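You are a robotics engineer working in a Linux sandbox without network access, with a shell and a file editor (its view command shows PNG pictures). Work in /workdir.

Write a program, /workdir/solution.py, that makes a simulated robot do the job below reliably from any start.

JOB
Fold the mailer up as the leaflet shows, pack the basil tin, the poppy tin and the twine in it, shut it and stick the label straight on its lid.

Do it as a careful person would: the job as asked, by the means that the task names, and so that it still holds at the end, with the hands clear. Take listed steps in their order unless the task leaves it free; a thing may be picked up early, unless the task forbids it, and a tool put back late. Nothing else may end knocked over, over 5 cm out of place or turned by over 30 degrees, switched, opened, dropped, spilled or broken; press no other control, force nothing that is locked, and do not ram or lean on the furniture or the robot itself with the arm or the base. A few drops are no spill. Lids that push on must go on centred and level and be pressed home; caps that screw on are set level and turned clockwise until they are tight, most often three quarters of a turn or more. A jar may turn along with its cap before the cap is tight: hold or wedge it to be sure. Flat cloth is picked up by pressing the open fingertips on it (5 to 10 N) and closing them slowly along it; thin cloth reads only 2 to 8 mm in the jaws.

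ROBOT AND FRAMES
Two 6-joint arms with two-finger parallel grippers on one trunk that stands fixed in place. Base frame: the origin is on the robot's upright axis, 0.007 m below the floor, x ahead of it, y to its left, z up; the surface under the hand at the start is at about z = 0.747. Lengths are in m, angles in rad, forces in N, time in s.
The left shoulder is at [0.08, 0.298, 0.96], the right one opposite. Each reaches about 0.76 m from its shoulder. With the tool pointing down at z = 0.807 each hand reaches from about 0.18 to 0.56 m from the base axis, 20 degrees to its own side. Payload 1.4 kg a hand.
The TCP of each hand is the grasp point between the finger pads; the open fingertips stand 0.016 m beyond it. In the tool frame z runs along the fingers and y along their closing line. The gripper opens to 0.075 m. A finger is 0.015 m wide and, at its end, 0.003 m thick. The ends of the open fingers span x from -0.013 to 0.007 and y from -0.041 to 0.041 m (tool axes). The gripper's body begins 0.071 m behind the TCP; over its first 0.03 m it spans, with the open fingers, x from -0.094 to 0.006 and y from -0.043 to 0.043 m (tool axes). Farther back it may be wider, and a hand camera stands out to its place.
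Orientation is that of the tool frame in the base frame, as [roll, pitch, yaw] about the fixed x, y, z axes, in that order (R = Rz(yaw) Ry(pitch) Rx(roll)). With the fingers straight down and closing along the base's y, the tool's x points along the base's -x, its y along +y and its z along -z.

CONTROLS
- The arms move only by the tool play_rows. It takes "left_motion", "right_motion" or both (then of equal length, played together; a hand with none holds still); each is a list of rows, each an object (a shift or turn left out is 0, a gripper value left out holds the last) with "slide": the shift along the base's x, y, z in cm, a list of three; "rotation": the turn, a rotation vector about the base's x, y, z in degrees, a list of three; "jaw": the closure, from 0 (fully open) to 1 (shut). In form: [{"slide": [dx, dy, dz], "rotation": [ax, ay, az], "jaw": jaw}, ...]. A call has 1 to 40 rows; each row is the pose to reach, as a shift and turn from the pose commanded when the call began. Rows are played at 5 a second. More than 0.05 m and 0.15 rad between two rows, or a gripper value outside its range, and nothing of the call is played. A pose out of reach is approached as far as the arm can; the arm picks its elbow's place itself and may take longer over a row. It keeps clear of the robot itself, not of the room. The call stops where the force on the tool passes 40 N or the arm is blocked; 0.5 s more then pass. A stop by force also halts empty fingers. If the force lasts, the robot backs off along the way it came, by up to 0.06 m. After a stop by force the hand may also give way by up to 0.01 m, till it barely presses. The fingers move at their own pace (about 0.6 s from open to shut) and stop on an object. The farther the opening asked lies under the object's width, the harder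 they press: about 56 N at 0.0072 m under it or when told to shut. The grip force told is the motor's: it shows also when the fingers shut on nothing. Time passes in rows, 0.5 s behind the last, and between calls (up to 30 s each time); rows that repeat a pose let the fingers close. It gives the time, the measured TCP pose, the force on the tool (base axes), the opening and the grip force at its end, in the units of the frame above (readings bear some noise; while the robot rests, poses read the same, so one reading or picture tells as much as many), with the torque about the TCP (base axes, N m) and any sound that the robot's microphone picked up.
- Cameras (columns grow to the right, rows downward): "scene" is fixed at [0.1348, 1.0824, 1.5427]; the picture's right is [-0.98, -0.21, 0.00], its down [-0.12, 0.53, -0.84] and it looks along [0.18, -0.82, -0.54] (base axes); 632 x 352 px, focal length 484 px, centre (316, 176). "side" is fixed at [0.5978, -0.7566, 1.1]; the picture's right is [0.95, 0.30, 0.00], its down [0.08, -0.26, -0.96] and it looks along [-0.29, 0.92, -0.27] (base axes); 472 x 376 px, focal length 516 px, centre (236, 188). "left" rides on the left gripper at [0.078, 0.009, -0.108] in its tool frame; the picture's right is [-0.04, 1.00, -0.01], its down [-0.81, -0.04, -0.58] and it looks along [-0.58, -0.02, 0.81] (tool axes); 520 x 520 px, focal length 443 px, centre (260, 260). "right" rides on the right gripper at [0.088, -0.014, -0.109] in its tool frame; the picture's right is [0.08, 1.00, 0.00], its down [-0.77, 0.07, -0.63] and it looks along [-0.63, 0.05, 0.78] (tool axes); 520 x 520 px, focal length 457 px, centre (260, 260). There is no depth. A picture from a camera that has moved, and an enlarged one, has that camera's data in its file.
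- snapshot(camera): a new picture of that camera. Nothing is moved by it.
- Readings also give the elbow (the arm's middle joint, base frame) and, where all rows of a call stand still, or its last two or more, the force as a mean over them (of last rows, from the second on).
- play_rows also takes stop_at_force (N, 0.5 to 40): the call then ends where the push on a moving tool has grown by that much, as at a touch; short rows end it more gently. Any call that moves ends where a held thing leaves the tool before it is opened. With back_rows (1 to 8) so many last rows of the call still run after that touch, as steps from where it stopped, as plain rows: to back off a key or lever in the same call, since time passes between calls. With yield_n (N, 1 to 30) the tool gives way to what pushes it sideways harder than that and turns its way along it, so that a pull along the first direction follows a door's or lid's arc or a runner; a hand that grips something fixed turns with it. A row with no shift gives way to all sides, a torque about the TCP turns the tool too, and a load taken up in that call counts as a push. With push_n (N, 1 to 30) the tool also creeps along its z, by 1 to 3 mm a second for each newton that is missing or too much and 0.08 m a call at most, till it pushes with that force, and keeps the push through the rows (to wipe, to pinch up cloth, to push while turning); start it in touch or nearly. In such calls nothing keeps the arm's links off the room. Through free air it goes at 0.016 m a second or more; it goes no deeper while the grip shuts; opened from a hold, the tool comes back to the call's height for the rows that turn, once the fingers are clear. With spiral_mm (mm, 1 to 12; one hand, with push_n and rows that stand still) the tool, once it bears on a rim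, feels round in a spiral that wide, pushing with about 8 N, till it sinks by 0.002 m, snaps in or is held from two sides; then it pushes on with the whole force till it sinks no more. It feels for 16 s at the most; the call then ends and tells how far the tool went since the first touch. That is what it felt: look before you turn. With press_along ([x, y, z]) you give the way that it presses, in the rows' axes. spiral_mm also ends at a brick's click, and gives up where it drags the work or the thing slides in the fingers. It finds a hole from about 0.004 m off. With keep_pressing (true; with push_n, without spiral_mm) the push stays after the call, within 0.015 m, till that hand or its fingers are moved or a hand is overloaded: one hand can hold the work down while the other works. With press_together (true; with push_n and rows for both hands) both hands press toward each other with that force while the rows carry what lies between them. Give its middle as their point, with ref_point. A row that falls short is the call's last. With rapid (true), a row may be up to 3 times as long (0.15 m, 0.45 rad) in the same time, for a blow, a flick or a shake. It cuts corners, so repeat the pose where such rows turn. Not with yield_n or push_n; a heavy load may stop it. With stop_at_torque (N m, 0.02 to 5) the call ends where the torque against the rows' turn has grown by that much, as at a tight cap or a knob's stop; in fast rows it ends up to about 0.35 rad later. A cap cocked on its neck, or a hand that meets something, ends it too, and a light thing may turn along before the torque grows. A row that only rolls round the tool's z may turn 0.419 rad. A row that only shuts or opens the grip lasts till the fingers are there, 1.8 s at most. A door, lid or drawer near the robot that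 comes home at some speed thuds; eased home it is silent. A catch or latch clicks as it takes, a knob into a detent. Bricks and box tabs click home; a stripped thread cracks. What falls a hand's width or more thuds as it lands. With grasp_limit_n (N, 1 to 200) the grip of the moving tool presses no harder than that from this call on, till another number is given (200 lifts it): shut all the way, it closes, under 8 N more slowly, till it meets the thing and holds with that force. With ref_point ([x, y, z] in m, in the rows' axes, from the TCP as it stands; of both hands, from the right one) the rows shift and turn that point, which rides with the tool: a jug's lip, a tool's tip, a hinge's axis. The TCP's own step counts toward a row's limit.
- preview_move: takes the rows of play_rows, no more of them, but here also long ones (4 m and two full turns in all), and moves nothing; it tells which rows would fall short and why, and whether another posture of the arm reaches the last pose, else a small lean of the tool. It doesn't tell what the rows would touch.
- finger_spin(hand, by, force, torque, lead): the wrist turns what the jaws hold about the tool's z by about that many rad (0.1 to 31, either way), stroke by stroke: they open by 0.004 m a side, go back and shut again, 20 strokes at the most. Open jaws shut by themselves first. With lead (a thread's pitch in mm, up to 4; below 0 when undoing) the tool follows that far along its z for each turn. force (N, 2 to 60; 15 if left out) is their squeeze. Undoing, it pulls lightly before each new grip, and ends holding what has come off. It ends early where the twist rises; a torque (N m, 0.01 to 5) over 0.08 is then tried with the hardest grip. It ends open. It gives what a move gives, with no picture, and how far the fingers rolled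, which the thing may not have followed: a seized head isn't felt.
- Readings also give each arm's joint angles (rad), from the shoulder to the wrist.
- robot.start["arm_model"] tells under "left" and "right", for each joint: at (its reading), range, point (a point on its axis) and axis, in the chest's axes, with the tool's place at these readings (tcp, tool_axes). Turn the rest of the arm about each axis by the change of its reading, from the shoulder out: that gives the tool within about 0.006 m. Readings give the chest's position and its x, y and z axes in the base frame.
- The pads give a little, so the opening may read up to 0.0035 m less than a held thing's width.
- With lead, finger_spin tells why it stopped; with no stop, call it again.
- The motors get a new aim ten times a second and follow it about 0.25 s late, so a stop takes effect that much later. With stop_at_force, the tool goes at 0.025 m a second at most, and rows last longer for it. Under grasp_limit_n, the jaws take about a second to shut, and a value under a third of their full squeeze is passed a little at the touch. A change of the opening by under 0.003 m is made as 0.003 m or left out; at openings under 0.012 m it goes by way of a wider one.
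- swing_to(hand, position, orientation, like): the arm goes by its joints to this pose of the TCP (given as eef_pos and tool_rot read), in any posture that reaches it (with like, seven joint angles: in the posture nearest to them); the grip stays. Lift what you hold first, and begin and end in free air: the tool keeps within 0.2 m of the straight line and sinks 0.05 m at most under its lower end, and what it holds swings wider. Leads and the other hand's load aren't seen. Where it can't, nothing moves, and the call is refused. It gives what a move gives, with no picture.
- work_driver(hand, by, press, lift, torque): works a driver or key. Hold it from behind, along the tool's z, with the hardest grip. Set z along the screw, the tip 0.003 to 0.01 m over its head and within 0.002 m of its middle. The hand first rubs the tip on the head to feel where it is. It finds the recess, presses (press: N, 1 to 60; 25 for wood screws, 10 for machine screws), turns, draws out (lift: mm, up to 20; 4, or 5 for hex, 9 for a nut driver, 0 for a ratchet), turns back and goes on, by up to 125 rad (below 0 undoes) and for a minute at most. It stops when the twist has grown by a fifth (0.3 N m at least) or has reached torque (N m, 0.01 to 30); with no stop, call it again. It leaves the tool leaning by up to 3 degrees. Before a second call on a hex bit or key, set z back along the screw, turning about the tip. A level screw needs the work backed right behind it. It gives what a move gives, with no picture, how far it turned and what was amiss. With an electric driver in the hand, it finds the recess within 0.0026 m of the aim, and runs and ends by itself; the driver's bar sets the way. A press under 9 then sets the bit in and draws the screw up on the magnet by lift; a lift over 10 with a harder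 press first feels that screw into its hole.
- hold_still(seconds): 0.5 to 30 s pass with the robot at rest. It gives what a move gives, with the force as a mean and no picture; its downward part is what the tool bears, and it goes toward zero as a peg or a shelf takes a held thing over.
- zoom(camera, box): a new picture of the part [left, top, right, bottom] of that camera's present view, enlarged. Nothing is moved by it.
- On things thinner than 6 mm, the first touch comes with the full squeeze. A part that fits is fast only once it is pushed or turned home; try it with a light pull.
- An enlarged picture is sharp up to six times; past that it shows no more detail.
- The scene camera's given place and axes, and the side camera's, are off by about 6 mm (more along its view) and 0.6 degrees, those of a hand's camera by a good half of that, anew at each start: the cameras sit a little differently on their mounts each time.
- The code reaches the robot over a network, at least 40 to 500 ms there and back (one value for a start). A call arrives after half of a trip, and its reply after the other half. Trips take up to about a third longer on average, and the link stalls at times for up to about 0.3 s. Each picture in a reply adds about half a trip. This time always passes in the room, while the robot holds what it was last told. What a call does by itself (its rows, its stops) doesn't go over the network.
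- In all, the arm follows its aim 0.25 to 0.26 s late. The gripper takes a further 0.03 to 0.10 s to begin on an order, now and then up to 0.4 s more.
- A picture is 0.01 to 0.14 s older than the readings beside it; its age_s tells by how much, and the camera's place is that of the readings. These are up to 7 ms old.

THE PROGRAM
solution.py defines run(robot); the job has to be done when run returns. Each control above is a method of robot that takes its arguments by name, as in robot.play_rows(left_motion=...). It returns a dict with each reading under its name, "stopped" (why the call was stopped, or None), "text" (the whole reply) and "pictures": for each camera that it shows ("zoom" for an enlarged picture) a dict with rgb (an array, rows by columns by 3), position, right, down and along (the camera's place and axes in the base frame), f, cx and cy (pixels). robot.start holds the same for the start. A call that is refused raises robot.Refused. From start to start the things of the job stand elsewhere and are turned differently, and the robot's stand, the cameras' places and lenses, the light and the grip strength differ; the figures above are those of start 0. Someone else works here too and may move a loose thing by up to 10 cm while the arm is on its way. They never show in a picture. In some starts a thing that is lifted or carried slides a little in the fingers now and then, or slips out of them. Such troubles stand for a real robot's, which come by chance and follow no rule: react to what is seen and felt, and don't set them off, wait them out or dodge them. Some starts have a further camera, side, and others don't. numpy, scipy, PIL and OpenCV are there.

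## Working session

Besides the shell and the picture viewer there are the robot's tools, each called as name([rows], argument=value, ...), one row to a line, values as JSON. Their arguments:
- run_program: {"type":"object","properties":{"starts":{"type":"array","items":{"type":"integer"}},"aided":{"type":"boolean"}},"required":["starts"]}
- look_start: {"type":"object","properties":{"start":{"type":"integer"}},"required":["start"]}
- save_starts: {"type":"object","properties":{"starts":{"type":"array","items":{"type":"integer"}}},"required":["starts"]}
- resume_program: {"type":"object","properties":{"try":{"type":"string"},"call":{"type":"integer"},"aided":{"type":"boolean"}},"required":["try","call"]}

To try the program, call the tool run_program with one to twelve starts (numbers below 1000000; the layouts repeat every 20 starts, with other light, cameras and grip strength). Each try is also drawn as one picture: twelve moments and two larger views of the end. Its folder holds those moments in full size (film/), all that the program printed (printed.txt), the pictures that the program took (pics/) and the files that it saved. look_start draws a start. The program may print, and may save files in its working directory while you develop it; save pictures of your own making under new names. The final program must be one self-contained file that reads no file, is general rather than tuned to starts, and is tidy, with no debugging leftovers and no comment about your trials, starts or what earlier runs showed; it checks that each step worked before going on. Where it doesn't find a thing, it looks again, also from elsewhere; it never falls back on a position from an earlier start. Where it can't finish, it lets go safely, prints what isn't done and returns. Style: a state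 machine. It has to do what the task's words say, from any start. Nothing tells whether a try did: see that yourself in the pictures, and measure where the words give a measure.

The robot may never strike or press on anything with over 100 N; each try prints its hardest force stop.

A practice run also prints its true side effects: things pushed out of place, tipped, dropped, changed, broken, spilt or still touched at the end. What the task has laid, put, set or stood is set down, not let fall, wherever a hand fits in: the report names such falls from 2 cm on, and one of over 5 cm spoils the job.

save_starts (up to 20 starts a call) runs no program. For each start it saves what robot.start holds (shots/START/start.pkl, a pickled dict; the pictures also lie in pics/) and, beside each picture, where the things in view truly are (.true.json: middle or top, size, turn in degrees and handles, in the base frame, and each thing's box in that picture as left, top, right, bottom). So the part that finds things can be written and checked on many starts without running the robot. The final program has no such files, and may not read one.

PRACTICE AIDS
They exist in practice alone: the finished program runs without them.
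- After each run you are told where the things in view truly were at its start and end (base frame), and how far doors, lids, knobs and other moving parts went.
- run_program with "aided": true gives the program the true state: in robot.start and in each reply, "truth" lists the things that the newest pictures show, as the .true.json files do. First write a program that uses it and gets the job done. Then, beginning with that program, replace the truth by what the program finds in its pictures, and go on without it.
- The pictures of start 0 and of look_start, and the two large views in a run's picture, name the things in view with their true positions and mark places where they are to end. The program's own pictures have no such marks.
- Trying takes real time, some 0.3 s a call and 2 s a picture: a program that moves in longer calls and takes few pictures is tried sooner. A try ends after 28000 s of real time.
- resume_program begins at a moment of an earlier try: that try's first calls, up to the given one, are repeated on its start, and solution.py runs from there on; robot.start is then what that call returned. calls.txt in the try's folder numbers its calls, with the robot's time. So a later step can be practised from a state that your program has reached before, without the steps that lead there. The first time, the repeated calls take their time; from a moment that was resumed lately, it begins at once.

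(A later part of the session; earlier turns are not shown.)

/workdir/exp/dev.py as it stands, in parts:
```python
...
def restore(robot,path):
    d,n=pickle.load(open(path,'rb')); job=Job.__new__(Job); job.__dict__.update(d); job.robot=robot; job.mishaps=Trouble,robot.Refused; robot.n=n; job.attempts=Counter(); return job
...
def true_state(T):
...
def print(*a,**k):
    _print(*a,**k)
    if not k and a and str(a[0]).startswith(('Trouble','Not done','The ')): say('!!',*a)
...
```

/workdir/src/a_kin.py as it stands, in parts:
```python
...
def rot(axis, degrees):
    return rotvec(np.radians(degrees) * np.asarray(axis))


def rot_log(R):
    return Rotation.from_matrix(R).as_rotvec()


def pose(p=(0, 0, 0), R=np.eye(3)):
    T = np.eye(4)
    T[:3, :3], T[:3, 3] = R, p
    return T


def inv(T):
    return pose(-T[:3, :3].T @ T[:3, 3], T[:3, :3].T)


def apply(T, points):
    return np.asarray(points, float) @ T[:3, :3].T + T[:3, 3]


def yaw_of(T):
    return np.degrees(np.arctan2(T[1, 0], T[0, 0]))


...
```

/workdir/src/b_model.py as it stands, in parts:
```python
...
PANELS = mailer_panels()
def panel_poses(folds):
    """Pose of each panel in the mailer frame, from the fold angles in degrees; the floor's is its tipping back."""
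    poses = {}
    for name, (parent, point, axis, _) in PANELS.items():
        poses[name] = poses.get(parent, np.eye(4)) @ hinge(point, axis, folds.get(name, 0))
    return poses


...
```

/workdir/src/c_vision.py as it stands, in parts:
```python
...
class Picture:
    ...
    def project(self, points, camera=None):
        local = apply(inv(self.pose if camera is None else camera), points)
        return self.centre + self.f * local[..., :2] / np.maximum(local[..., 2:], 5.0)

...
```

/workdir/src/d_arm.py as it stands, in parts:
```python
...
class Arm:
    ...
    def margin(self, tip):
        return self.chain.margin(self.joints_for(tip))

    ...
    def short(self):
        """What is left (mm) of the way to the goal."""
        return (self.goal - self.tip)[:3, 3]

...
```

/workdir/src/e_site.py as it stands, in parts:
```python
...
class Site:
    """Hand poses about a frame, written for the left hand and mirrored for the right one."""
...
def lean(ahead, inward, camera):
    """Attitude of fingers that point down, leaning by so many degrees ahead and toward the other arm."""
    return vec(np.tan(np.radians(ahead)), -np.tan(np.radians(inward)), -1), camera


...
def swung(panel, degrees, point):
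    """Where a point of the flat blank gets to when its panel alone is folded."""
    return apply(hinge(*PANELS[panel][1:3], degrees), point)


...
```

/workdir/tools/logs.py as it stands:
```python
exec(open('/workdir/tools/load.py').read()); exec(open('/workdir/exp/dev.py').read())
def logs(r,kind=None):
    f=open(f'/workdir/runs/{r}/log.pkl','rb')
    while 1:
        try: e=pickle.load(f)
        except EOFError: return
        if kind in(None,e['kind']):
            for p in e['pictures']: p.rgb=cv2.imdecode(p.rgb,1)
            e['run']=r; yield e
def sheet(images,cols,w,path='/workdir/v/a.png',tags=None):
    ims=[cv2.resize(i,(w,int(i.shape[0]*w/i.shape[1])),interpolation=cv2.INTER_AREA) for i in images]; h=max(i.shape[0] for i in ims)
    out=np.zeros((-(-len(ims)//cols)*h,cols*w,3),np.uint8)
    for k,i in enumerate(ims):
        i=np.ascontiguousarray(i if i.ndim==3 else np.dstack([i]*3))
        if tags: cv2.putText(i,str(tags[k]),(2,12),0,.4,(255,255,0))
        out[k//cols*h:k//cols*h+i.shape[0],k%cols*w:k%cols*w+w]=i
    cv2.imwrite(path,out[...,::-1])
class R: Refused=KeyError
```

```bash
cd /workdir; ./show 098_start214 LEFT_SIDE "LEFT_SIDE #4" 130 | grep -v "outer 40\|top [69]0" | head -64
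```

```text
LEFT_SIDE #0 call 398 t 834
 unsettled [401] [3. 2. 5.] [ -9. -7. -19.]
 fit [408] 0.49 moved -44 4 -1.7 L=6 | Fl=1/19
 fit [413] 0.91 moved 4 2 1.5 Fl=8 RBE=89 | Fl=8/19
 fit [419] 0.79 moved -37 3 0.3 B=59 | Fl=10/26 RBE=90/84 B=59/63
 fit [423] 0.79 moved 0 -1 -0.1 | Fl=10/26 RBE=91/84 B=58/63
 fit [429] 0.65 moved 11 -4 -1.3 F=80 | Fl=8/29 B=60/63
 set down [-19. 10. 10.]
 left inner 35:2.9/3 70:3.2/5
 drawn 9.2 3 [4. 2. 2.]
 fit [449] 0.41 moved -91 -1 2.8 LO=51 | Fl=10/32 L=5/21 B=55/44
 fit [454] 0.65 moved -4 -3 -2.8 B=43 L=19 LT=-2 LI=44 RBE=78 | Fl=14/32 RBE=78/84 LT=-2/45 LW=9/16
 fit [460] 0.87 moved -72 1 0.3 F=79 |
 fit [465] 0.93 moved 1 1 0.4 | LT=-0/45
LEFT_SIDE #1 call 465 t 991
 fit [470] 0.94 moved -0 -1 -0.2 |
 fit [480] 0.83 moved -68 6 -0.7 | B=51/55 LT=-1/45
 fit [484] 0.83 moved 1 -0 0.3 | LT=-1/45
 fit [490] 0.60 moved 5 -1 -0.3 | LT=-2/45
 left outer 80:1.5/-7 92:1.2/-2
 left inner 35:2.9/-5 70:2.1/2
 drawn 8.8 4 [4. 1. 2.]
 fit [506] 0.73 moved -83 0 -1.1 B=43 L=19 |
 fit [510] 0.81 moved -1 -1 -0.0 LT=-4 | LT=-4/50
 fit [516] 0.92 moved -61 4 -0.4 B=48 | LT=-2/50
 fit [521] 0.93 moved 1 1 0.2 | LT=-3/50
LEFT_SIDE #2 call 521 t 1112
 fit [526] 0.93 moved -1 -0 -0.1 | LT=-2/50 LFE=72/79
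 fit [536] 0.33 moved -78 13 3.1 | Fl=20/33 L=12/21 LT=-3/49 LFE=71/86 LO=55/47 B=54/58
 fit [539] 0.36 moved -77 12 3.0 LFE=64 LO=58 LI=47 RFE=16 RBE=94 | Fl=22/33 L=14/21 LT=-8/49 LFE=64/86 RBE=94/84 LO=58/47 B=52/58
 fit [542] 0.36 moved -77 12 3.0 LO=58 LI=47 RFE=12 RBE=94 RT=8 | Fl=23/33 L=14/21 LT=-7/49 LFE=72/86 RBE=94/84 LO=58/47 B=53/58
 fit [545] 0.37 moved -77 13 2.9 LO=58 RFE=12 RBE=93 | Fl=24/33 L=14/21 LT=-8/49 LFE=71/86 RBE=93/84 LO=58/47 B=53/58
!! Trouble in closing the left side: the mailer can't be made out
 fit [555] 0.84 moved -110 11 -0.9 F=90 | LT=-2/49 LFE=71/86
 fit [560] 0.89 moved 2 1 -0.0 | LT=-3/49 LFE=71/86 LBE=75/83
LEFT_SIDE #3 call 560 t 1217
 fit [565] 0.89 moved 0 0 -0.1 | LT=-4/49 LFE=77/86 LBE=72/83
 fit [575] 0.80 moved -20 0 -0.5 B=71 | Fl=19/3 LT=-3/49 LFE=76/86
 fit [581] 0.83 moved -2 -2 0.2 | Fl=18/3 LT=-3/49 LFE=75/86
 left outer 80:1.8/0 92:2.5/13
 left inner 35:2.9/-5 70:2.1/1
 again 52.7
 drawn 52.7 52 [8. 2. 5.]
 fit [597] 0.45 moved -43 6 -3.2 B=62 LT=-12 LI=42 | Fl=19/4 LT=-12/20 LFE=75/85
 fit [602] 0.46 moved 6 3 -1.4 Fl=2 LT=-2 LW=10 RBE=104 RW=5 | LT=-2/20 RBE=104/84 B=66/59 LFE=76/85
 fit [608] 0.70 moved -7 20 -0.9 Fl=10 | LT=-0/20 LFE=76/85 LBE=69/83
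LEFT_SIDE #4 call 608 t 1333
LEFT_SIDE #5 call 668 t 1496
 fit [673] 0.93 moved 0 0 -0.0 LFE=80 |
 fit [683] 0.87 moved -39 19 -0.4 L=23 |
 fit [687] 0.87 moved -0 -1 -0.1 |
 fit [693] 0.82 moved -6 -2 -0.1 |
 left outer 80:2.4/8 92:4.1/11
 left inner 35:2.9/-6 70:1.9/2
 again 26.5
 drawn 26.2 48 [5. 2. 2.]
 fit [712] 0.90 moved -24 5 -1.1 LO=48 LI=56 |
 fit [718] 0.94 moved -8 5 -1.8 RBE=82 |
LEFT_SIDE #6 call 718 t 1607
 fit [723] 0.95 moved 1 1 -0.1 | LFE=75/82
 unsettled [726] [-1. 2. 5.] [ 1. -2. 7.]
 fit [733] 0.95 moved -26 -0 -0.5 | LFE=75/82
 fit [737] 0.90 moved 1 -0 0.1 | LFE=75/82
 fit [743] 0.89 moved -1 2 0.2 | LFE=75/82
```

```bash
cd /workdir; ./show 098_start232 RIGHT_SIDE "RIGHT_SIDE #3" 130 | head -54
```

```text
RIGHT_SIDE #0 call 403 t 824
 fit [413] 0.78 moved 8 -8 8.6 | B=86/89
 fit [419] 0.87 moved -8 12 -5.4 | 
 fit [425] 0.80 moved 8 3 -0.7 | 
 set down [-3. 4. -3.]
 right outer 40:1.2/-3 65:0.7/0 92:0.7/28
 right top 60:2.6/11
 right top 90:2.5/7
 right inner 35:2.9/15 70:4.8/12
 [438] force r [-13. 1. 31.]
 drawn 7.9 0 [ 1. -0. -5.]
 fit [445] 0.88 moved 34 27 -0.1 RO=57 RI=77 | 
 fit [449] 0.75 moved -4 -0 1.3 | B=86/90
 fit [455] 0.82 moved 26 1 7.8 LW=19 | RFE=75/83
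 fit [460] 0.78 moved 1 -0 -0.4 | RFE=75/83
RIGHT_SIDE #1 call 460 t 948
 fit [465] 0.93 moved 0 -0 0.0 RT=-1 RI=67 | RT=-1/58 RFE=76/83
 fit [475] 0.56 moved 14 7 8.0 | 
 fit [481] 0.68 moved -12 -1 -6.2 |
 fit [487] 0.63 moved -5 -1 1.4 | B=87/90
 right outer 80:2.3/16 92:4.6/17
 right inner 35:2.9/-2 70:2.5/6
 again 37.3
 drawn 36.6 52 [2. 2. 1.]
 fit [512] 0.49 moved -11 -15 13.8 RO=58 RI=50 | B=82/89
 fit [517] 0.41 moved 1 -3 4.7 LW=0 RO=67 RI=34 RW=9 | LW=0/18 B=82/89
 fit [523] 0.78 moved 4 -6 1.3 RW=1 | LW=1/18 RO=69/50
RIGHT_SIDE #2 call 523 t 1078
 fit [528] 0.89 moved -0 -1 0.0 RO=52 RI=59 | LW=2/18 RT=-4/48
 fit [538] 0.93 moved 14 -11 9.6 | LW=2/18
 fit [544] 0.96 moved -8 17 -7.4 | LW=-1/18
 fit [550] 0.95 moved 2 6 -0.7 | LW=-1/18
 right outer 80:1.5/12 92:3.9/15
 right inner 35:2.9/-15 70:1.8/-8
 again 54.8
 drawn 54.8 59 [3. 7. 5.]
 fit [569] 0.14 moved -49 -26 20.6 RO=72 RT=20 RI=74 | L=-1/13 LW=-1/18 RO=72/50
 fit [572] 0.08 moved -47 -27 21.2 LO=52 LT=30 LI=74 LW=12 RFE=88 RBE=88 RO=90 RT=80 RI=99 | L=-5/13 RO=90/50
 fit [575] 0.16 moved -51 -0 11.3 B=84 RFE=88 RBE=88 RO=64 RT=64 RI=-0 | RI=-0/50 L=3/14 LW=-1/18 RO=64/50
 fit [578] 0.08 moved -46 -28 21.3 Fl=-3 LO=52 LT=30 LI=74 LW=20 RFE=88 RBE=88 RO=88 RT=80 RI=99 RW=6 | Fl=-3/4 L=-2/14 RO=88/50 R
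!! Trouble in closing the right side: the mailer can't be made out
 fit [588] 0.88 moved 2 -35 9.8 RO=45 RT=25 RI=39 | LW=3/18
 fit [593] 0.91 moved 2 -1 -0.5 RT=0 RI=63 | LW=5/18
RIGHT_SIDE #3 call 593 t 1245
RIGHT_SIDE #4 call 660 t 1414
 fit [665] 0.95 moved -0 0 -0.0 | RFE=75/84
 fit [674] 0.64 moved 16 -1 9.1 B=93 L=-4 | B=93/89
 fit [680] 0.86 moved -13 3 -6.4 | B=93/90
 fit [686] 0.82 moved -2 1 -1.5 | 
 right outer 80:1.8/6 92:3.4/14
 right inner 35:2.9/2 70:3.1/11
 again 51.5
 drawn 51.5 58 [2. 2. 1.]
 fit [708] 0.17 moved -61 -54 19.4 B=85 RO=76 RT=0 RI=99 | RFE=75/84 RO=76/51 L=-4/10
```

```bash
cd /workdir; grep "unsettled \[401\]" runs/098_start214/trace.txt; cat > /tmp/t.py <<'E'
exec(open('tools/logs.py').read())
ims=[];tags=[]
for e in logs('098_start232','measure'):
    if e['n'] in (403,413,425,445,449,455):
        M,f=true_state(e['truth']); m=[t for t in e['truth'] if t['name']=='mailer'][0]; L=e['arms'][0]
        T=inv(e['tie']@M)@L.tip
        print(e['n'],(e['tie']@M)[:3,3],yaw_of(e['tie']@M).round(1),'tilt',m['tilt'],'tip',T[:3,3],'y axis',(57.3*T[:3,1]).round(),'q',L.q,'short',L.short(),np.degrees(rot_log((L.goal@inv(L.tip))[:3,:3])),'gap',round(L.gap,1))
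        if e['n'] in (413,425,449): ims+=[p.rgb for p in e['pictures'][:2]]; tags+=[e['n']]*2
print(np.degrees(L.errors[6:12]))
sheet(ims,6,260,tags=tags)
E
python3 /tmp/t.py; for r in runs/098_*; do grep -A1 "lid gap" $r/trace.txt | grep fit | awk '{printf "%s,%s,%s ",$5,$6,$7}' | cut -c1-70; grep "set down" $r/trace.txt | head -2 | tr -d '\n'; echo; done | paste - -
```

```text
    unsettled [401] [3. 2. 5.] [ -9.  -7. -19.] q [ 0.4  1.1  0.4  1.5 -0.6 -1. ] lag [  5. -46.  65. -34. -12.  19.] F [ 1. -1. -0.]
403 [392.5  -6.  740.8] -5.4 tilt 0 tip [-67.5 159.2 193.5] y axis [55.  1. 17.] q [-0.6  0.   2.   0.9 -0.1  1.1] short [-0.4  0.4 -2.5] [ 0.6  0.3 -0.1] gap 74.9
413 [429.9 -16.3 741.9] -5.5 tilt 3 tip [ 51.7  40.3 152.3] y axis [57. -1. -2.] q [-0.5  1.1  0.5  1.5  0.5  1.2] short [ 3.2  8.5 -3.4] [-1.6 -1.3 -9. ] gap 2.6
425 [436.   -4.8 741.1] -16.3 tilt 1 tip [ 43.5  39.1 153.8] y axis [57. -1.  3.] q [-0.5  1.1  0.5  1.5  0.5  1.4] short [ 1.9  0.4 -4.1] [ 1.   3.1 -1.3] gap 2.6
445 [476.8  14.3 740.7] -15.2 tilt 0 tip [ 34.4  39.1 151.5] y axis [57.  1.  7.] q [-0.4  1.1  0.5  1.4  0.5  1.4] short [-17.6 -16.6  -1.4] [ 2.   8.7 -1.2] gap 2.6
449 [476.5  12.3 740.7] -14.7 tilt 0 tip [ 34.1  39.3 151.7] y axis [57.  0.  7.] q [-0.4  1.1  0.5  1.4  0.5  1.4] short [-16.8 -15.2  -1.5] [ 2.   8.7 -1.4] gap 2.6
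455 [493.5   7.5 740.7] -6.9 tilt 0 tip [-61.9 169.2 197.3] y axis [54. -7. 18.] q [-0.4  0.3  1.6  0.9  0.   1.5] short [-1.8  0.8 -6.1] [0.3 0.8 0.4] gap 74.6
[ 0.1  1.3 -0.6 -3.1  0.2 -0. ]
-44,4,-1.7 -68,6,-0.7 -78,13,3.1 -20,0,-0.5 -25,-0,-0.4 -39,19,-0.4 -2	    set down [-19.  10.  10.]
-9,-1,-0.3 -6,1,0.5 -0,-0,0.1 3,-1,0.0 	    set down [-3.  5. 13.]    set down [ 5. -3.  3.]
-6,1,0.2 -5,2,0.3 2,1,0.4 -1,-1,0.2 	    set down [-2.  8.  7.]    set down [ 5. -3.  3.]
-7,-1,-0.2 -2,1,0.0 3,1,0.4 -6,1,0.3 4,0,-0.0 	    set down [-4.  8.  7.]    set down [ 4. -5.  6.]
-5,-1,-0.0 -5,-0,-0.4 -9,4,0.5 -2,1,0.1 -0,-1,-0.4 	    set down [-1. 11. 11.]    set down [ 7. -7.  7.]
-7,-2,-0.2 -7,1,0.1 -1,3,-0.1 5,-0,0.1 	    set down [ 1.  8. 19.]    set down [ 5. -5.  6.]
-2,-1,0.0 2,2,-0.1 -2,2,-0.3 1,1,0.1 	    set down [-1. 11.  3.]    set down [ 4. -2.  3.]
-17,-4,0.5 -1,-0,0.6 -1,1,0.1 2,-1,0.0 	    set down [-2. 11. 11.]    set down [ 1. -8.  2.]
-9,-1,-0.5 -4,-2,-0.9 -4,0,0.6 4,1,-0.0 4,-0,-0.2 	    set down [ 3.  9. 14.]    set down [4. 1. 5.]
-11,-2,-0.2 -6,-0,0.5 1,2,-0.2 0,-2,0.4 	    set down [-0.  7. 14.]    set down [5. 1. 2.]
-8,1,-0.5 8,-8,8.6 14,7,8.0 14,-11,9.6 8,-12,9.8 16,-1,9.1 4,-19,8.1 8	    set down [-3.  9. 11.]    set down [-3.  4. -3.]
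-11,-1,-0.7 -6,6,0.4 1,2,-0.0 -1,4,-0.4 4,0,0.2 	    set down [ 2. 11. 12.]    set down [ 6. -4.  5.]
```

View /workdir/v/a.png

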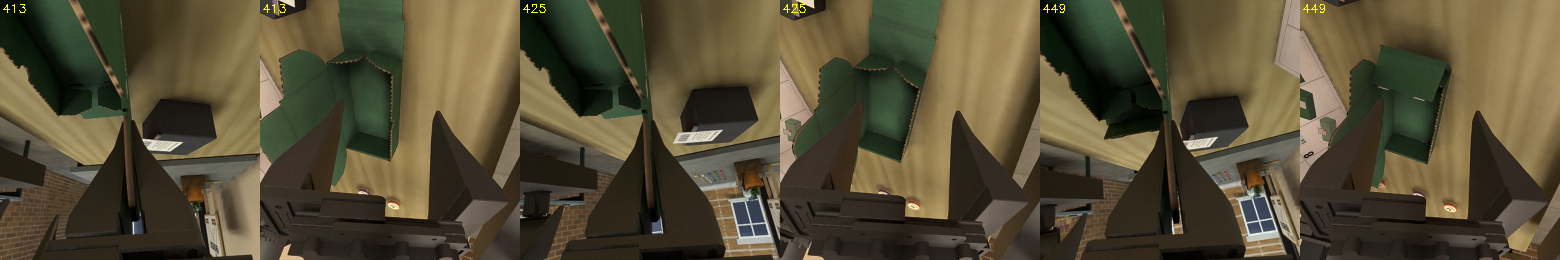

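```bash
cd /workdir; cat > /tmp/t.py <<'E'
exec(open('tools/logs.py').read()); import glob
first=True
for r in sorted(glob.glob('runs/098_*'))+['runs/092_start220','runs/092_start222','runs/092_start213']:
    job=restore(R(),sorted(glob.glob(r+'/state_*_LEFT_SIDE.pkl'))[0]); s=r[-3:]
    if first: print(job.left.chain.low,job.left.chain.high); first=False
    for name,H in (('left side',job.right),('right side',job.left)):
        st=job.stations[name]; s+=' | %3d %3d %3d:'%(*st[:2,3],yaw_of(st))
        for l,y in ((32,48),(42,48),(52,48),(52,62)):
            ms=[H.margin(Site(st,H)(swung('back',d,(203+lift,y,0)),[rot(Y,90-d)@w for w in lean(0,l,Y)])[0]) for d,lift in ((91,0),(88,72))]
            s+=' %3d/%3d'%tuple(100*np.array(ms))
    print(s)
E
python3 /tmp/t.py
```

```text
[-3.  -1.5  0.4 -1.5 -1.5 -2.1] [2.6 2.1 3.1 1.5 1.5 2.1]
214 | 404  10   0:  59/ 16  75/ 36  70/ 55  69/ 52 | 403  10  -3:  75/ 36  84/ 50  66/ 65  65/ 61
223 | 404 -15   0:  59/ 17  73/ 34  68/ 50  67/ 46 | 398 -15   0:  66/ 25  84/ 46  71/ 66  69/ 63
224 | 404  10   0:  68/ 28  84/ 46  69/ 64  68/ 61 | 398  10   0:  76/ 38  85/ 55  67/ 65  66/ 64
225 | 404 -15   0:  63/ 22  78/ 39  66/ 55  65/ 52 | 413 -15  -9:  48/-16  60/ 13  64/ 30  63/ 26
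226 | 404  10   0:  62/ 19  78/ 39  69/ 58  68/ 55 | 398  10   0:  69/ 29  84/ 46  68/ 63  67/ 60
227 | 404 -15   0:  59/ 16  74/ 35  71/ 53  70/ 50 | 398 -15   0:  73/ 32  85/ 51  67/ 65  66/ 64
228 | 404  15   0:  54/  0  72/ 30  70/ 52  69/ 49 | 398 150   0:  59/ 21  57/ 22  47/ 21  41/ 16
229 | 393  55  -6:  72/ 32  93/ 57  77/ 74  76/ 73 | 423 110 -14:  15/-39  11/-42   3/-48  -2/-51
230 | 404  10   0:  66/ 24  83/ 44  67/ 63  66/ 60 | 398 155   0:  52/ 14  48/ 15  38/ 13  32/  8
231 | 404 -15   0:  61/ 19  75/ 36  65/ 52  63/ 49 | 398 -15   0:  71/ 31  88/ 50  70/ 68  69/ 66
232 | 398  -5  -3:  64/ 24  81/ 43  71/ 62  70/ 59 | 423  -5 -14:   5/-23  16/-22  23/-21  18/-25
233 | 404 -15   0:  66/ 26  79/ 41  71/ 56  70/ 52 | 398 -15   0:  71/ 31  89/ 51  72/ 70  71/ 68
220 | 398  10  -3:  69/ 28  87/ 49  75/ 70  73/ 67 | 423  10 -14:  27/-21  33/-20  37/-20  32/-24
222 | 404 -15   0:  72/ 32  85/ 47  69/ 62  68/ 58 | 398 120   0:  52/ 12  58/ 19  60/ 24  54/ 19
213 | 404 -15   0:  66/ 25  80/ 42  71/ 58  70/ 54 | 398 -15   0:  67/ 25  85/ 46  71/ 67  70/ 64
```

```bash
cd /workdir; cat > /tmp/t.py <<'E'
exec(open('tools/logs.py').read()); import glob
def G(st,H,l,d,lift=0,fo=1,y=48): return Site(st,H)(swung('back',d,(203+lift,y,0)),[rot(Y,fo*(90-d))@w for w in lean(0,l,Y)])[0]
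for r in sorted(glob.glob('runs/098_*'))[:7]:
    job=restore(R(),sorted(glob.glob(r+'/state_*_LEFT_SIDE.pkl'))[0]); s=r[-3:]; H=job.right; b=job.folds['back']
    for st in (job.mailer,job.stations['left side']):
        s+=' | %3d %3d %3d B%d:'%(*st[:2,3],yaw_of(st),b)
        for l in (32,42,52):
            ms=[H.margin(T) for T in (G(st,H,l,b,0,.4),G(st,H,l,b,80,0),G(st,H,l,b,0,0)@pose(-90*Z),G(st,H,l,b+4,0,0))]
            s+=' %d/%d/%d/%d'%tuple(100*np.array(ms))
    print(s)
E
python3 /tmp/t.py; ./show 098_start230 FLAP HOME 140 | grep -v "^!!"; ./show 098_start223 POPPY TWINE 140 | cut -c1-120 | head -36
```

```text
214 | 372  12   0 B62: -14/-14/15/49 26/-4/33/66 49/39/46/69 | 404  10   0 B62: -14/-14/-14/34 -14/-14/17/53 26/-14/32/68
223 | 367 -13   0 B61: -13/-13/15/50 21/-13/28/64 40/32/37/66 | 404 -15   0 B61: -13/-13/-13/34 -13/-13/11/50 6/-13/24/65
224 | 369  10   1 B64: 23/-14/27/60 43/31/41/76 61/51/51/67 | 404  10   0 B64: -14/-14/12/50 26/-14/31/67 49/27/44/67
225 | 369 -12   0 B61: 10/-15/22/56 32/20/35/70 50/42/45/65 | 404 -15   0 B61: -15/-15/-3/41 -15/-15/20/57 29/-15/32/65
226 | 372  13   0 B60: -11/-15/20/53 30/3/37/71 53/43/50/68 | 404  10   0 B60: -15/-15/-15/38 -15/-15/21/57 27/-15/36/67
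227 | 367 -14   0 B63: 3/-14/16/50 28/9/31/66 48/38/42/70 | 404 -15   0 B63: -14/-14/-14/35 -14/-14/16/54 28/-14/31/69
228 | 370  44   0 B64: -14/-14/2/43 2/-14/33/66 49/12/53/71 | 404  15   0 B64: -14/-14/-14/5 -14/-14/-8/43 -14/-14/27/64
FLAP #0 call 630 t 1450
 fit [638] 0.94 moved 4 -0 -0.2 | 
 left wing 45:3.0/-1 90:2.8/-1 135:2.5/0
 wing gap 6.1
 flap 18:4.9/8 32:5.9/13 48:7.6/-6 65:6.6/-4 85:5.8/14 105:8.9/-15
 fit [664] 0.94 moved 2 -9 -0.3 Fl=56 LW=105 | Fl=56/28
SHUT #0 call 664 t 1530
 unsettled [672] [ 1. 1. -8.] [-1. -2. -7.]
 pinched 29.3 of 45.9 [676] d [-44 1 0] 5.9 L=2 Fl=30 B=91 RW=96 LBE=90 LW=103 LI=99 LO=90 LT=80 RT=81
 fit [687] 0.81 moved -48 3 7.5 | Fl=56/30
 fit [692] 0.95 moved 0 -0 0.2 | Fl=56/30
SHUT #1 call 692 t 1594
 right travel spare 1 ends 73 -1
 left travel spare -1 ends 74 -0
 dragged [array([-16., 3., -7.]), array([-16., -2., -7.])]
 fit [702] 0.94 moved 11 3 1.4 | Fl=56/30
 pinched 34.2 of 51.6 [712] d [-48 -2 0] 7.5 
 fit [723] 0.81 moved -47 -1 7.7 | Fl=51/30
 fit [728] 0.95 moved -0 -0 0.1 | Fl=50/30
SHUT #2 call 728 t 1679
 right travel spare 1 ends 73 -1
 left travel spare 0 ends 73 -1
 dragged [array([-4., -5., 5.]), array([-2., 8., 8.])]
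 fit [738] 0.93 moved 7 20 -6.9 | Fl=49/30
 right travel spare 2 ends 82 -2
 left travel spare 1 ends 78 -2
 dragged [array([ 3., 5., -6.]), array([ 6., 13., 10.])]
 fit [748] 0.95 moved 4 6 -2.8 | Fl=47/30
 pinched 24.0 of 40.8 [760] d [-34 0 0] 3.6 LI=98 LT=81 LFE=90 F=89
 fit [771] 0.88 moved -42 3 6.0 Fl=36 | 
 fit [776] 0.95 moved 0 -0 0.1 | 
SHUT #3 call 776 t 1787
 right travel spare 2 ends 71 -5
 left travel spare 2 ends 72 -5
 dragged [array([-13., 4., -7.]), array([-14., 10., -1.])]
 fit [786] 0.97 moved 7 -2 0.3 | 
 unsettled [794] [-7. -3. 1.] [ 0. -1. -5.]
 pinched 28.3 of 46.2 [797] d [-43 -1 0] 4.8 
 fit [808] 0.90 moved -46 1 6.3 | 
 fit [813] 0.95 moved 0 -1 0.1 | 
SHUT #4 call 813 t 1870
 right travel spare 2 ends 71 -5
 left travel spare 2 ends 72 -5
 dragged [array([-16., 1., -6.]), array([-21., 4., -5.])]
 fit [823] 0.96 moved 4 0 1.9 | 
 unsettled [831] [-2. -0. -5.] [-2. -1. -6.]
 pinched 33.9 of 51.6 [834] d [-43 1 0] 4.2 
 fit [845] 0.86 moved -44 3 5.0 Fl=22 | Fl=22/30
 fit [850] 0.96 moved 0 -0 0.0 | Fl=22/30
SHUT #5 call 850 t 1955
 right travel spare 2 ends 72 -2
 left travel spare 2 ends 72 -2
 dragged [array([-18., 1., -5.]), array([-18., 4., -5.])]
 fit [860] 0.96 moved 6 0 1.8 | 
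 unsettled [868] [-4. -1. -6.] [ -2. 2. -12.]
 pinched 22.7 of 41.1 [871] d [-32 -1 0] 3.6 L=5
 fit [882] 0.84 moved -35 2 4.6 | Fl=23/29
 fit [887] 0.95 moved 0 -1 -0.0 | Fl=23/29
 end [893] d [-3 -1 0] -0.2 
POPPY #0 call 550 t 1082
 goods [554] p[386 343]err[2 6] t[489 310]err[4 6]
 goods [557] p[386 344]err[1 7] t[494 309]err[8 4]
 [562] force l [-18. -7. 29.]
 [563] ['stopped in row 2 (left hand): the force on the tool passed its limit at 40 N (the readings are from after the s
!! Trouble in packing the poppy tin: a move was stopped: stopped in row 2 (left hand): the force on the tool passed its 
 left travel spare -0 ends 14 138
 fit [573] 0.96 moved -0 -0 -0.0 |
POPPY #1 call 573 t 1128
 goods [577] p[386 343]err[2 7] t[488 309]err[3 5]
 goods [580] p[386 344]err[2 7] t[495 309]err[9 4]
 [586] force l [-19. -6. 30.]
 [587] ['stopped in row 2 (left hand): the force on the tool passed its limit at 48 N (the readings are from after the s
!! Trouble in packing the poppy tin: a move was stopped: stopped in row 2 (left hand): the force on the tool passed its 
 left travel spare -2 ends 15 138
 fit [597] 0.95 moved 0 0 0.0 |
POPPY #2 call 597 t 1174
 goods [601] p[387 343]err[3 7] t[489 309]err[4 5]
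 goods [604] p[385 344]err[1 7] t[494 309]err[9 4]
 [610] force l [-22. -6. 33.]
 unsettled [610] [ 7. -0. -1.] [ 7. -1. -0.]
 [611] ['stopped in row 2 (left hand): the force on the tool passed its limit at 46 N (the readings are from after the s
!! Trouble in packing the poppy tin: a move was stopped: stopped in row 2 (left hand): the force on the tool passed its 
 left travel spare -2 ends 13 138
 fit [621] 0.95 moved 0 -1 -0.1 |
POPPY #3 call 621 t 1223
 goods [625] p[387 346]err[3 7] t[489 310]err[3 6]
 goods [628] p[386 347]err[2 7] t[495 309]err[10 4]
 [635] ['stopped in row 2 (left hand): the force on the tool passed its limit at 44 N (the readings are from after the s
!! Trouble in packing the poppy tin: a move was stopped: stopped in row 2 (left hand): the force on the tool passed its 
 left travel spare -1 ends 14 138
 fit [645] 0.94 moved -0 -0 0.0 |
POPPY #4 call 645 t 1270
 goods [649] p[387 347]err[3 7] t[489 311]err[4 6]
 goods [652] p[386 346]err[1 6] t[495 309]err[9 4]
 [658] force l [-20. -6. 29.]
```

```bash
cd /workdir; cat > /tmp/t.py <<'E'
exec(open('tools/logs.py').read()); import glob
for r in sorted(glob.glob('runs/098_*')):
    job=restore(R(),sorted(glob.glob(r+'/state_*_LEFT_SIDE.pkl'))[0]); print(r[-3:],job.left.mount[:3,3],job.right.mount[:3,3],np.degrees(job.left.errors[6:12]))
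E
python3 /tmp/t.py; grep -h "tilt 43" runs/098_start223/trace.txt runs/092_start223/trace.txt; grep -h "  flap 18" runs/098*/trace.txt runs/092*/trace.txt | cut -c10-; sed -n 555,564p runs/098_start223/calls.txt | tr '\n' ';'; python3 - <<'E'
exec(open('/workdir/tools/logs.py').read())
ims=[e['pictures'][0].rgb for e in logs('098_start223','goods') if e['n'] in (554,557)]
import glob
ims.append(cv2.imread(sorted(glob.glob('/workdir/runs/098_start223/film/*'))[7])[...,::-1])
sheet(ims,3,480)
E
```

```text
214 [  85.5   10.1 -122.5] [  89.6  -10.2 -127.5] [-0.   0.9 -0.4  3.9 -0.3 -1.5]
223 [  76.4    2.2 -120.9] [  87.1  -13.6 -124.6] [-0.  -2.3  0.8 -1.2  0.1 -0.5]
224 [  85.6    9.1 -122.7] [  82.9   -9.2 -122.6] [-0.1  0.6  0.4  2.4 -1.7 -2.3]
225 [  85.2    1.9 -125.4] [  80.3   -4.4 -125.3] [-0.   0.4  0.8  0.1 -0.5  1. ]
226 [  81.4    7.8 -126.8] [  87.5   -7.2 -125.4] [-0.   0.6  0.2  1.6 -0.4  1.5]
227 [  76.4   11.1 -121.1] [  78.5  -10.6 -122.4] [-0.  -0.2  0.   2.9 -1.5 -0.3]
228 [  83.4    5.2 -126. ] [  80.2   -7.4 -123.7] [-0.1  0.4  0.1  4.1 -0.4  2.7]
229 [  85.3    2.8 -124.6] [  82.7   -9.3 -128. ] [-0.2  0.4  0.1 -3.4 -2.7 -0.7]
230 [  77.6   13.  -122.4] [  84.6   -3.4 -125.6] [-0.   0.4  0.3 -0.1 -0.9 -1.7]
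231 [  80.9    6.6 -121. ] [  86.4   -3.8 -124.1] [-0.   0.7 -0.1  1.1 -0.2 -0.7]
232 [  79.3    5.1 -121.6] [  87.   -11.3 -124.6] [ 0.1  1.3 -0.6 -3.1  0.2 -0. ]
233 [  78.6   10.6 -122.6] [  80.5  -12.9 -127.2] [-0.1  0.1 -0.1  0.4  0.  -4.7]
    basil tin tilt 43 heading -15 gap 42.9 of 43.6 short [-2. -1. -2.]
    poppy tin tilt 43 heading 0 gap 42.9 of 43.6 short [-3. -3. -1.]
    basil tin tilt 43 heading 0 gap 42.9 of 43.6 short [-2. -1. -1.]
18:4.9/5 32:5.5/11 48:6.9/11 65:8.6/-7 85:6.9/-4 105:5.9/-8
18:4.9/6 32:5.6/11 48:6.9/-6 65:5.9/-7 85:4.5/-3 105:3.9/-1
18:4.9/5 32:5.5/10 48:6.9/-0 65:6.8/-11 85:4.6/-5 105:3.9/-3
18:4.9/5 32:5.5/11 48:6.9/2 65:7.2/-11 85:4.9/-5 105:3.9/-3
18:4.9/7 32:5.7/13 48:7.4/-4 65:6.8/-6 85:5.5/-6 105:4.0/-4
18:4.9/5 32:5.4/10 48:6.8/15 65:8.9/-9 85:7.0/-6 105:5.5/-4
18:4.9/6 32:5.6/11 48:7.0/4 65:7.5/-14 85:4.9/-7 105:3.9/-3
18:4.9/8 32:5.9/13 48:7.6/-6 65:6.6/-4 85:5.8/14 105:8.9/-15
18:4.9/6 32:5.6/10 48:7.0/-1 65:6.8/-6 85:5.5/-5 105:4.2/-2
18:4.9/5 32:5.5/11 48:6.9/-7 65:5.7/-5 85:4.6/-3 105:3.9/0
18:4.9/6 32:5.7/11 48:7.1/2 65:7.4/-10 85:5.2/-6 105:3.9/-3
18:4.9/6 32:5.6/11 48:7.0/-4 65:6.4/-5 85:5.4/-3 105:4.5/-0
18:4.9/3 32:5.2/9 48:6.3/11 65:7.8/-7 85:6.6/-11 105:3.9/-3
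18:4.9/7 32:5.7/11 48:7.0/2 65:7.3/-14 85:4.7/-6 105:3.9/-12
18:4.9/5 32:5.4/10 48:6.6/-5 65:5.8/-6 85:4.7/-1 105:4.3/-0
18:4.9/4 32:5.3/11 48:6.7/-5 65:6.0/-7 85:4.5/-4 105:3.9/-3
18:4.9/6 32:5.6/13 48:7.2/-6 65:6.3/-5 85:5.3/-4 105:4.3/-4
18:4.9/4 32:5.4/9 48:6.6/-1 65:6.5/-8 85:4.9/-4 105:3.9/1
18:4.9/6 32:5.6/11 48:7.0/-2 65:6.6/-6 85:5.6/-5 105:4.3/-3
555 1098.0 s play_rows;556 1099.3 s hold_still;557 1099.3 s snapshot;558 1101.0 s play_rows;559 1102.0 s play_rows;560 1102.9 s play_rows;561 1104.1 s play_rows;562 1105.6 s play_rows;563 1106.8 s play_rows;564 1107.5 s swing_to;
```

View /workdir/v/a.png

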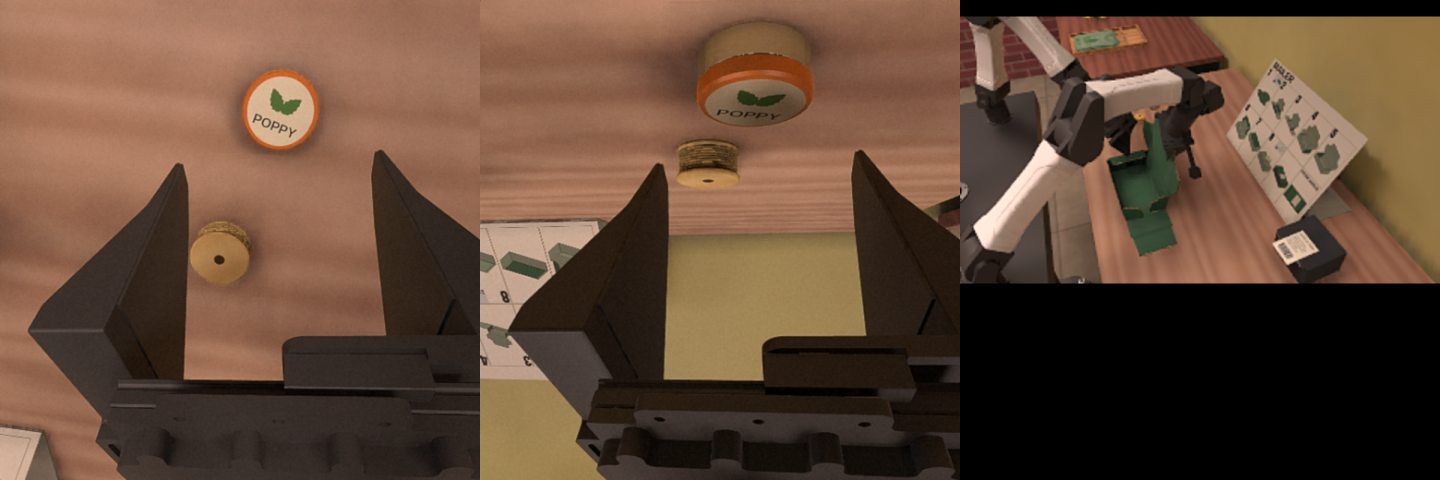

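```bash
cd /workdir; cat src/cc_shape.py
```

```text
# ------------------------------------------------ the folded mailer in view

OUTLINES = [np.c_[panel[3], np.zeros(len(panel[3]))] for panel in PANELS.values()]
RIM_POINTS, RIM_NORMALS, RIM_PANELS, RIM_CUT = panel_rims(5.0)
BLANK_CORNER = vec(-112, -222)
PANEL_MAP = sum((number + 1) * within(panel[3], np.indices((380, 445)).transpose(1, 2, 0) + BLANK_CORNER + 0.43)
                for number, panel in enumerate(PANELS.values())) - 1


def panel_at(points):
    """The numbers of the panels in which points of the flat blank lie, or -1."""
    return PANEL_MAP[tuple(np.clip(points[:, :2] - BLANK_CORNER, 0, vec(*PANEL_MAP.shape) - 1).astype(int).T)]


def panel_frames(mailer, folds):
    return mailer @ np.array(list(panel_poses(folds).values()))


def carry(frames, points, weight=1):
    """Each point, or with no weight each direction, by its own frame."""
    return np.einsum("nij,nj->ni", frames[:, :3, :3], points) + weight * frames[:, :3, 3]


def fill(mask, pixels):
    cv2.fillPoly(mask, [np.round(8 * np.clip(pixels, -4000, 4000)).astype(np.int32)], 1, shift=3)


def disc(radius):
    return cv2.getStructuringElement(cv2.MORPH_ELLIPSE, (2 * radius + 1,) * 2)


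def arm_mask(picture, arms):
    """Where the arms may show in a picture."""
    mask = np.zeros(picture.rgb.shape[:2], np.uint8)
    for arm in arms:
        middles, radii = arm.balls(arm.q, arm.gap, laden=False)
        pixels, depths = picture.project(middles), apply(inv(picture.pose), middles)[:, 2]
        across = apply(inv(arm.tip), middles)[:, 1]
        for finger in (radii == 0) & (depths > 20) & (across > 0), (radii == 0) & (depths > 20) & (across < 0):
            if finger.sum() > 2:
                fill(mask, cv2.convexHull(pixels[finger].astype(np.float32))[:, 0])
        for k in np.flatnonzero((radii > 0) & (depths > radii + 15) & picture.holds(pixels, -300)):
            cv2.circle(mask, pixels[k].astype(int).tolist(), int(1.15 * picture.f * radii[k] / depths[k]), 1, -1)
    return cv2.dilate(mask, disc(6))


class CardView:
    """What a picture shows of the card: its green faces, and its brown cut edges as thin lines across them."""

    def __init__(self, picture, arms):
        self.picture, self.eye, self.free = picture, picture.pose[:3, 3], 1 - arm_mask(picture, arms).astype(np.float32)
        rgb = picture.smooth(0.9)
        green = (greenness(rgb) - picture.card_green + 0.19).astype(np.float32)
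        green = np.maximum(green, 0.4 - rgb[..., 0] / 25)
        self.green = np.clip(green, -0.25, 0.4)
        # Faces in the shade are lit by the table, which turns them olive.
        olive = greenness(rgb[..., ::-1])
        olive = np.clip(olive - np.average(olive, weights=(green > 0.1) + 1e-6), 0, 0.3) * (rgb[..., 0] < 70)
        self.faces = np.clip((green + olive / 2) / 0.1, -self.free, 1).astype(np.float32)
        lines = cv2.morphologyEx(self.green, cv2.MORPH_BLACKHAT, disc(5))
        self.lines = (np.clip(cv2.GaussianBlur(lines, (0, 0), 1.2) / 0.2, 0, 1) - 0.3) * self.free

    def near_faces(self, frames):
        """For each panel, the way from its middle plane to the face that the camera sees."""
        return CARD / 2 * np.sign(np.sum((self.eye - frames[:, :3, 3]) * frames[:, :3, 2], 1, keepdims=True)) * Z

    def silhouette(self, frames):
        mask = np.zeros(self.green.shape, np.uint8)
        for frame, outline, face in zip(frames, OUTLINES, self.near_faces(frames)):
            fill(mask, self.picture.project(apply(frame, outline + face)))
        return mask

    def in_sight(self, frames, points):
        local = (np.vstack([self.eye, points]) - frames[:, None, :3, 3]) @ frames[:, :3, :3]
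        eye, local = local[:, :1], local[:, 1:]
        panel, index = np.nonzero(local[..., 2] * np.sign(eye[..., 2]) < -1)
        a, b = eye[panel, 0], local[panel, index]
        behind = panel_at(a + (b - a) * a[:, 2:] / (a - b)[:, 2:]) == panel
        return np.bincount(index[behind], minlength=len(points)) == 0

    def rims(self, frames, points):
        """The rims' pixels, outward normals and lengths, how wide their cut faces show, and which are in view."""
        own, normals = frames[RIM_PANELS], RIM_NORMALS
        places = carry(own, points)
        pixels = self.picture.project(places)
        along, out, thick = (self.picture.project(places + carry(own, way, 0)) - pixels
                             for way in (np.cross(Z, normals), normals, CARD * Z + 0 * normals))
        across = unit(along[:, ::-1] * (-1, 1) + 1e-9)
        across *= np.where(np.sum(across * out, 1, keepdims=True) < 0, -1, 1)
        facing = RIM_CUT & (np.sum((self.eye - places) * carry(own, normals, 0), 1) > 0)
        seen = self.picture.holds(pixels, 4) & self.in_sight(frames, places)
        return pixels, across, 5 * np.linalg.norm(along, axis=1), facing * np.abs(np.sum(thick * across, 1)), seen

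    def score(self, frames):
        """How many pixels bear a shape out, less those that speak against it."""
        pixels, _, lengths, widths, seen = self.rims(frames, RIM_POINTS)
        lines = np.sum(sample(self.lines, pixels[None])[0] * lengths * np.minimum(widths, 3) * seen)
        return self.faces.sum(where=self.silhouette(frames).view(bool)) + 2 * lines

    def matches(self, frames, reach):
        """Rim points at which the green should end, with the pixels where it does; and how many were looked for."""
        faces = self.near_faces(frames)[RIM_PANELS]
        pixels, across, lengths, widths, seen = self.rims(frames, RIM_POINTS + faces)
        outermost = sample(self.silhouette(frames), (pixels + 4 * across)[None])[0] == 0
        wanted = seen & (outermost | (widths > 2)) & (sample(self.free, pixels[None])[0] == 1) & (lengths > 2)
        # A face that is seen edge-on mirrors the table, so it is the green behind its cut edge that counts.
        rays = unit(carry(frames[RIM_PANELS], RIM_POINTS) - self.eye)
        edge_on, beside = (np.abs(np.sum(rays * frames[panels, :3, 2], 1)) < 0.17
                           for panels in (RIM_PANELS, panel_at(RIM_POINTS + 3 * RIM_NORMALS)))
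        wanted &= RIM_CUT | ~(edge_on | beside)
        side = np.where(edge_on & ~outermost, -1, 1)[:, None]
        points, across = RIM_POINTS + side * faces, side * across
        pixels = self.picture.project(carry(frames[RIM_PANELS], points))
        steps = np.arange(-reach, reach + 1.0)
        probes = pixels[:, None] + steps[:, None] * across[:, None]
        drop = -np.gradient(sample(self.green, probes), axis=1) * sample(self.free, probes)
        best = np.argmax(np.sqrt(drop.clip(0)) * (1 - 0.6 * (steps / reach) ** 2), axis=1)
        found = pixels + across * (peak_offsets(drop, best) - reach)[:, None]
        keep = wanted & (drop[np.arange(len(best)), best] > 0.035)
        weights = np.where(RIM_CUT[keep], 1, 0.5)[:, None]
        return RIM_PANELS[keep], points[keep], found[keep], across[keep] * weights, wanted.sum()


def refine_shape(views, mailer, folds, leeway, reaches):
    """Fits the mailer's place and folds to the edges near where they are expected; each camera may be a little off."""
    def shape(v):
        return mailer @ pose((*v[:2], 0), rot(Z, v[2])), dict(zip(folds, np.add(list(folds.values()), v[3:20])))

    def misfit(v):
        frames = panel_frames(*shape(v))
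        gaps = [np.sum((view.picture.project(carry(frames[panels], points) + shift) - found) * across, 1)
                for view, (panels, points, found, across, _), shift in zip(views, matches, v[20:].reshape(-1, 3))]
        return np.concatenate(gaps) / (1.5 + reach / 3)

    spread = np.r_[30, 30, 10, [leeway[name] for name in folds], [1.2] * 3 * len(views)]
    x = 0 * spread
    for reach in reaches:
        frames = panel_frames(*shape(x))
        matches = [view.matches(pose(shift) @ frames, reach) for view, shift in zip(views, x[20:].reshape(-1, 3))]
        x, _ = gauss_newton(misfit, x, spread, 2, 0.6)
    shifts = [pose(shift) for shift in x[20:].reshape(-1, 3)]
    return *shape(x), shifts, np.sum(np.abs(misfit(x)) < 0.8) / max(60, sum(match[-1] for match in matches))


def fit_shape(views, mailer, guesses, ranges, fixed):
    """The place and folds that agree best with the views, and the share of the edges that were found.

    Each guess gives all folds; those that have a range of angles are searched for over it."""
    def score(mailer, folds, shifts=(np.eye(4),) * len(views)):
        frames = panel_frames(mailer, folds)
        return sum(view.score(shift @ frames) for view, shift in zip(views, shifts))

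    def placed(mailer, folds):
        for step in 16, 8, 4:
            moves = [pose(s * step * way) for s, way in product((1, -1), (X, Y))]
            moves += [pose(R=rot(Z, s * step / 2.5)) for s in (1, -1)]
            for _ in range(15):
                before = mailer
                mailer = max([mailer] + [mailer @ move for move in moves], key=lambda T: score(T, folds))
                if mailer is before:
                    break
        return mailer, folds

    def fitted(mailer, folds):
        leeway = {name: 0.05 if name in fixed else 8 if name in ranges else 2.5 for name in PANELS}
        leeway["floor"] = 8 if folds["floor"] > 5 else 0.05
        mailer, folds, shifts, _ = refine_shape(views, mailer, folds, leeway, (12, 6))
        for name, angles in list(ranges.items()) * (1 + (len(ranges) > 1)):
            options = [{**folds, name: degrees} for degrees in (folds[name], *angles)]
            folds = max(options,
                        key=lambda new: score(mailer, new, shifts) - min(200, 5 * abs(new[name] - folds[name])))
        return refine_shape(views, mailer, folds, leeway, (10, 7, 5))

    fits = []
    for shape in sorted((placed(mailer, guess) for guess in guesses), key=lambda shape: -score(*shape))[:3]:
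        fits.append(fitted(*shape))
        if fits[-1][3] > 0.93:
            break
    mailer, folds, _, share = max(fits, key=lambda fit: score(*fit[:3]))
    return mailer, folds, share
```

```bash
cd /workdir; cat > /tmp/t.py <<'E'
exec(open('tools/logs.py').read())
ims=[]
for e in logs('098_start230','measure'):
    if e['n']==664:
        m,ff,_=e['fit']
        for p in e['pictures']:
            im=p.rgb.copy()
            for a,c in ((ff['flap'],(255,0,0)),(28,(255,255,0))):
                P=apply(m@panel_poses({**ff,'flap':a})['flap'],np.c_[np.array(PANELS['flap'][3]),np.zeros(len(PANELS['flap'][3]))])
                cv2.polylines(im,[p.project(P).round().astype(np.int32)],True,c,1)
            ims.append(im)
sheet(ims,2,520)
E
python3 /tmp/t.py
```

```text
(no output)
```

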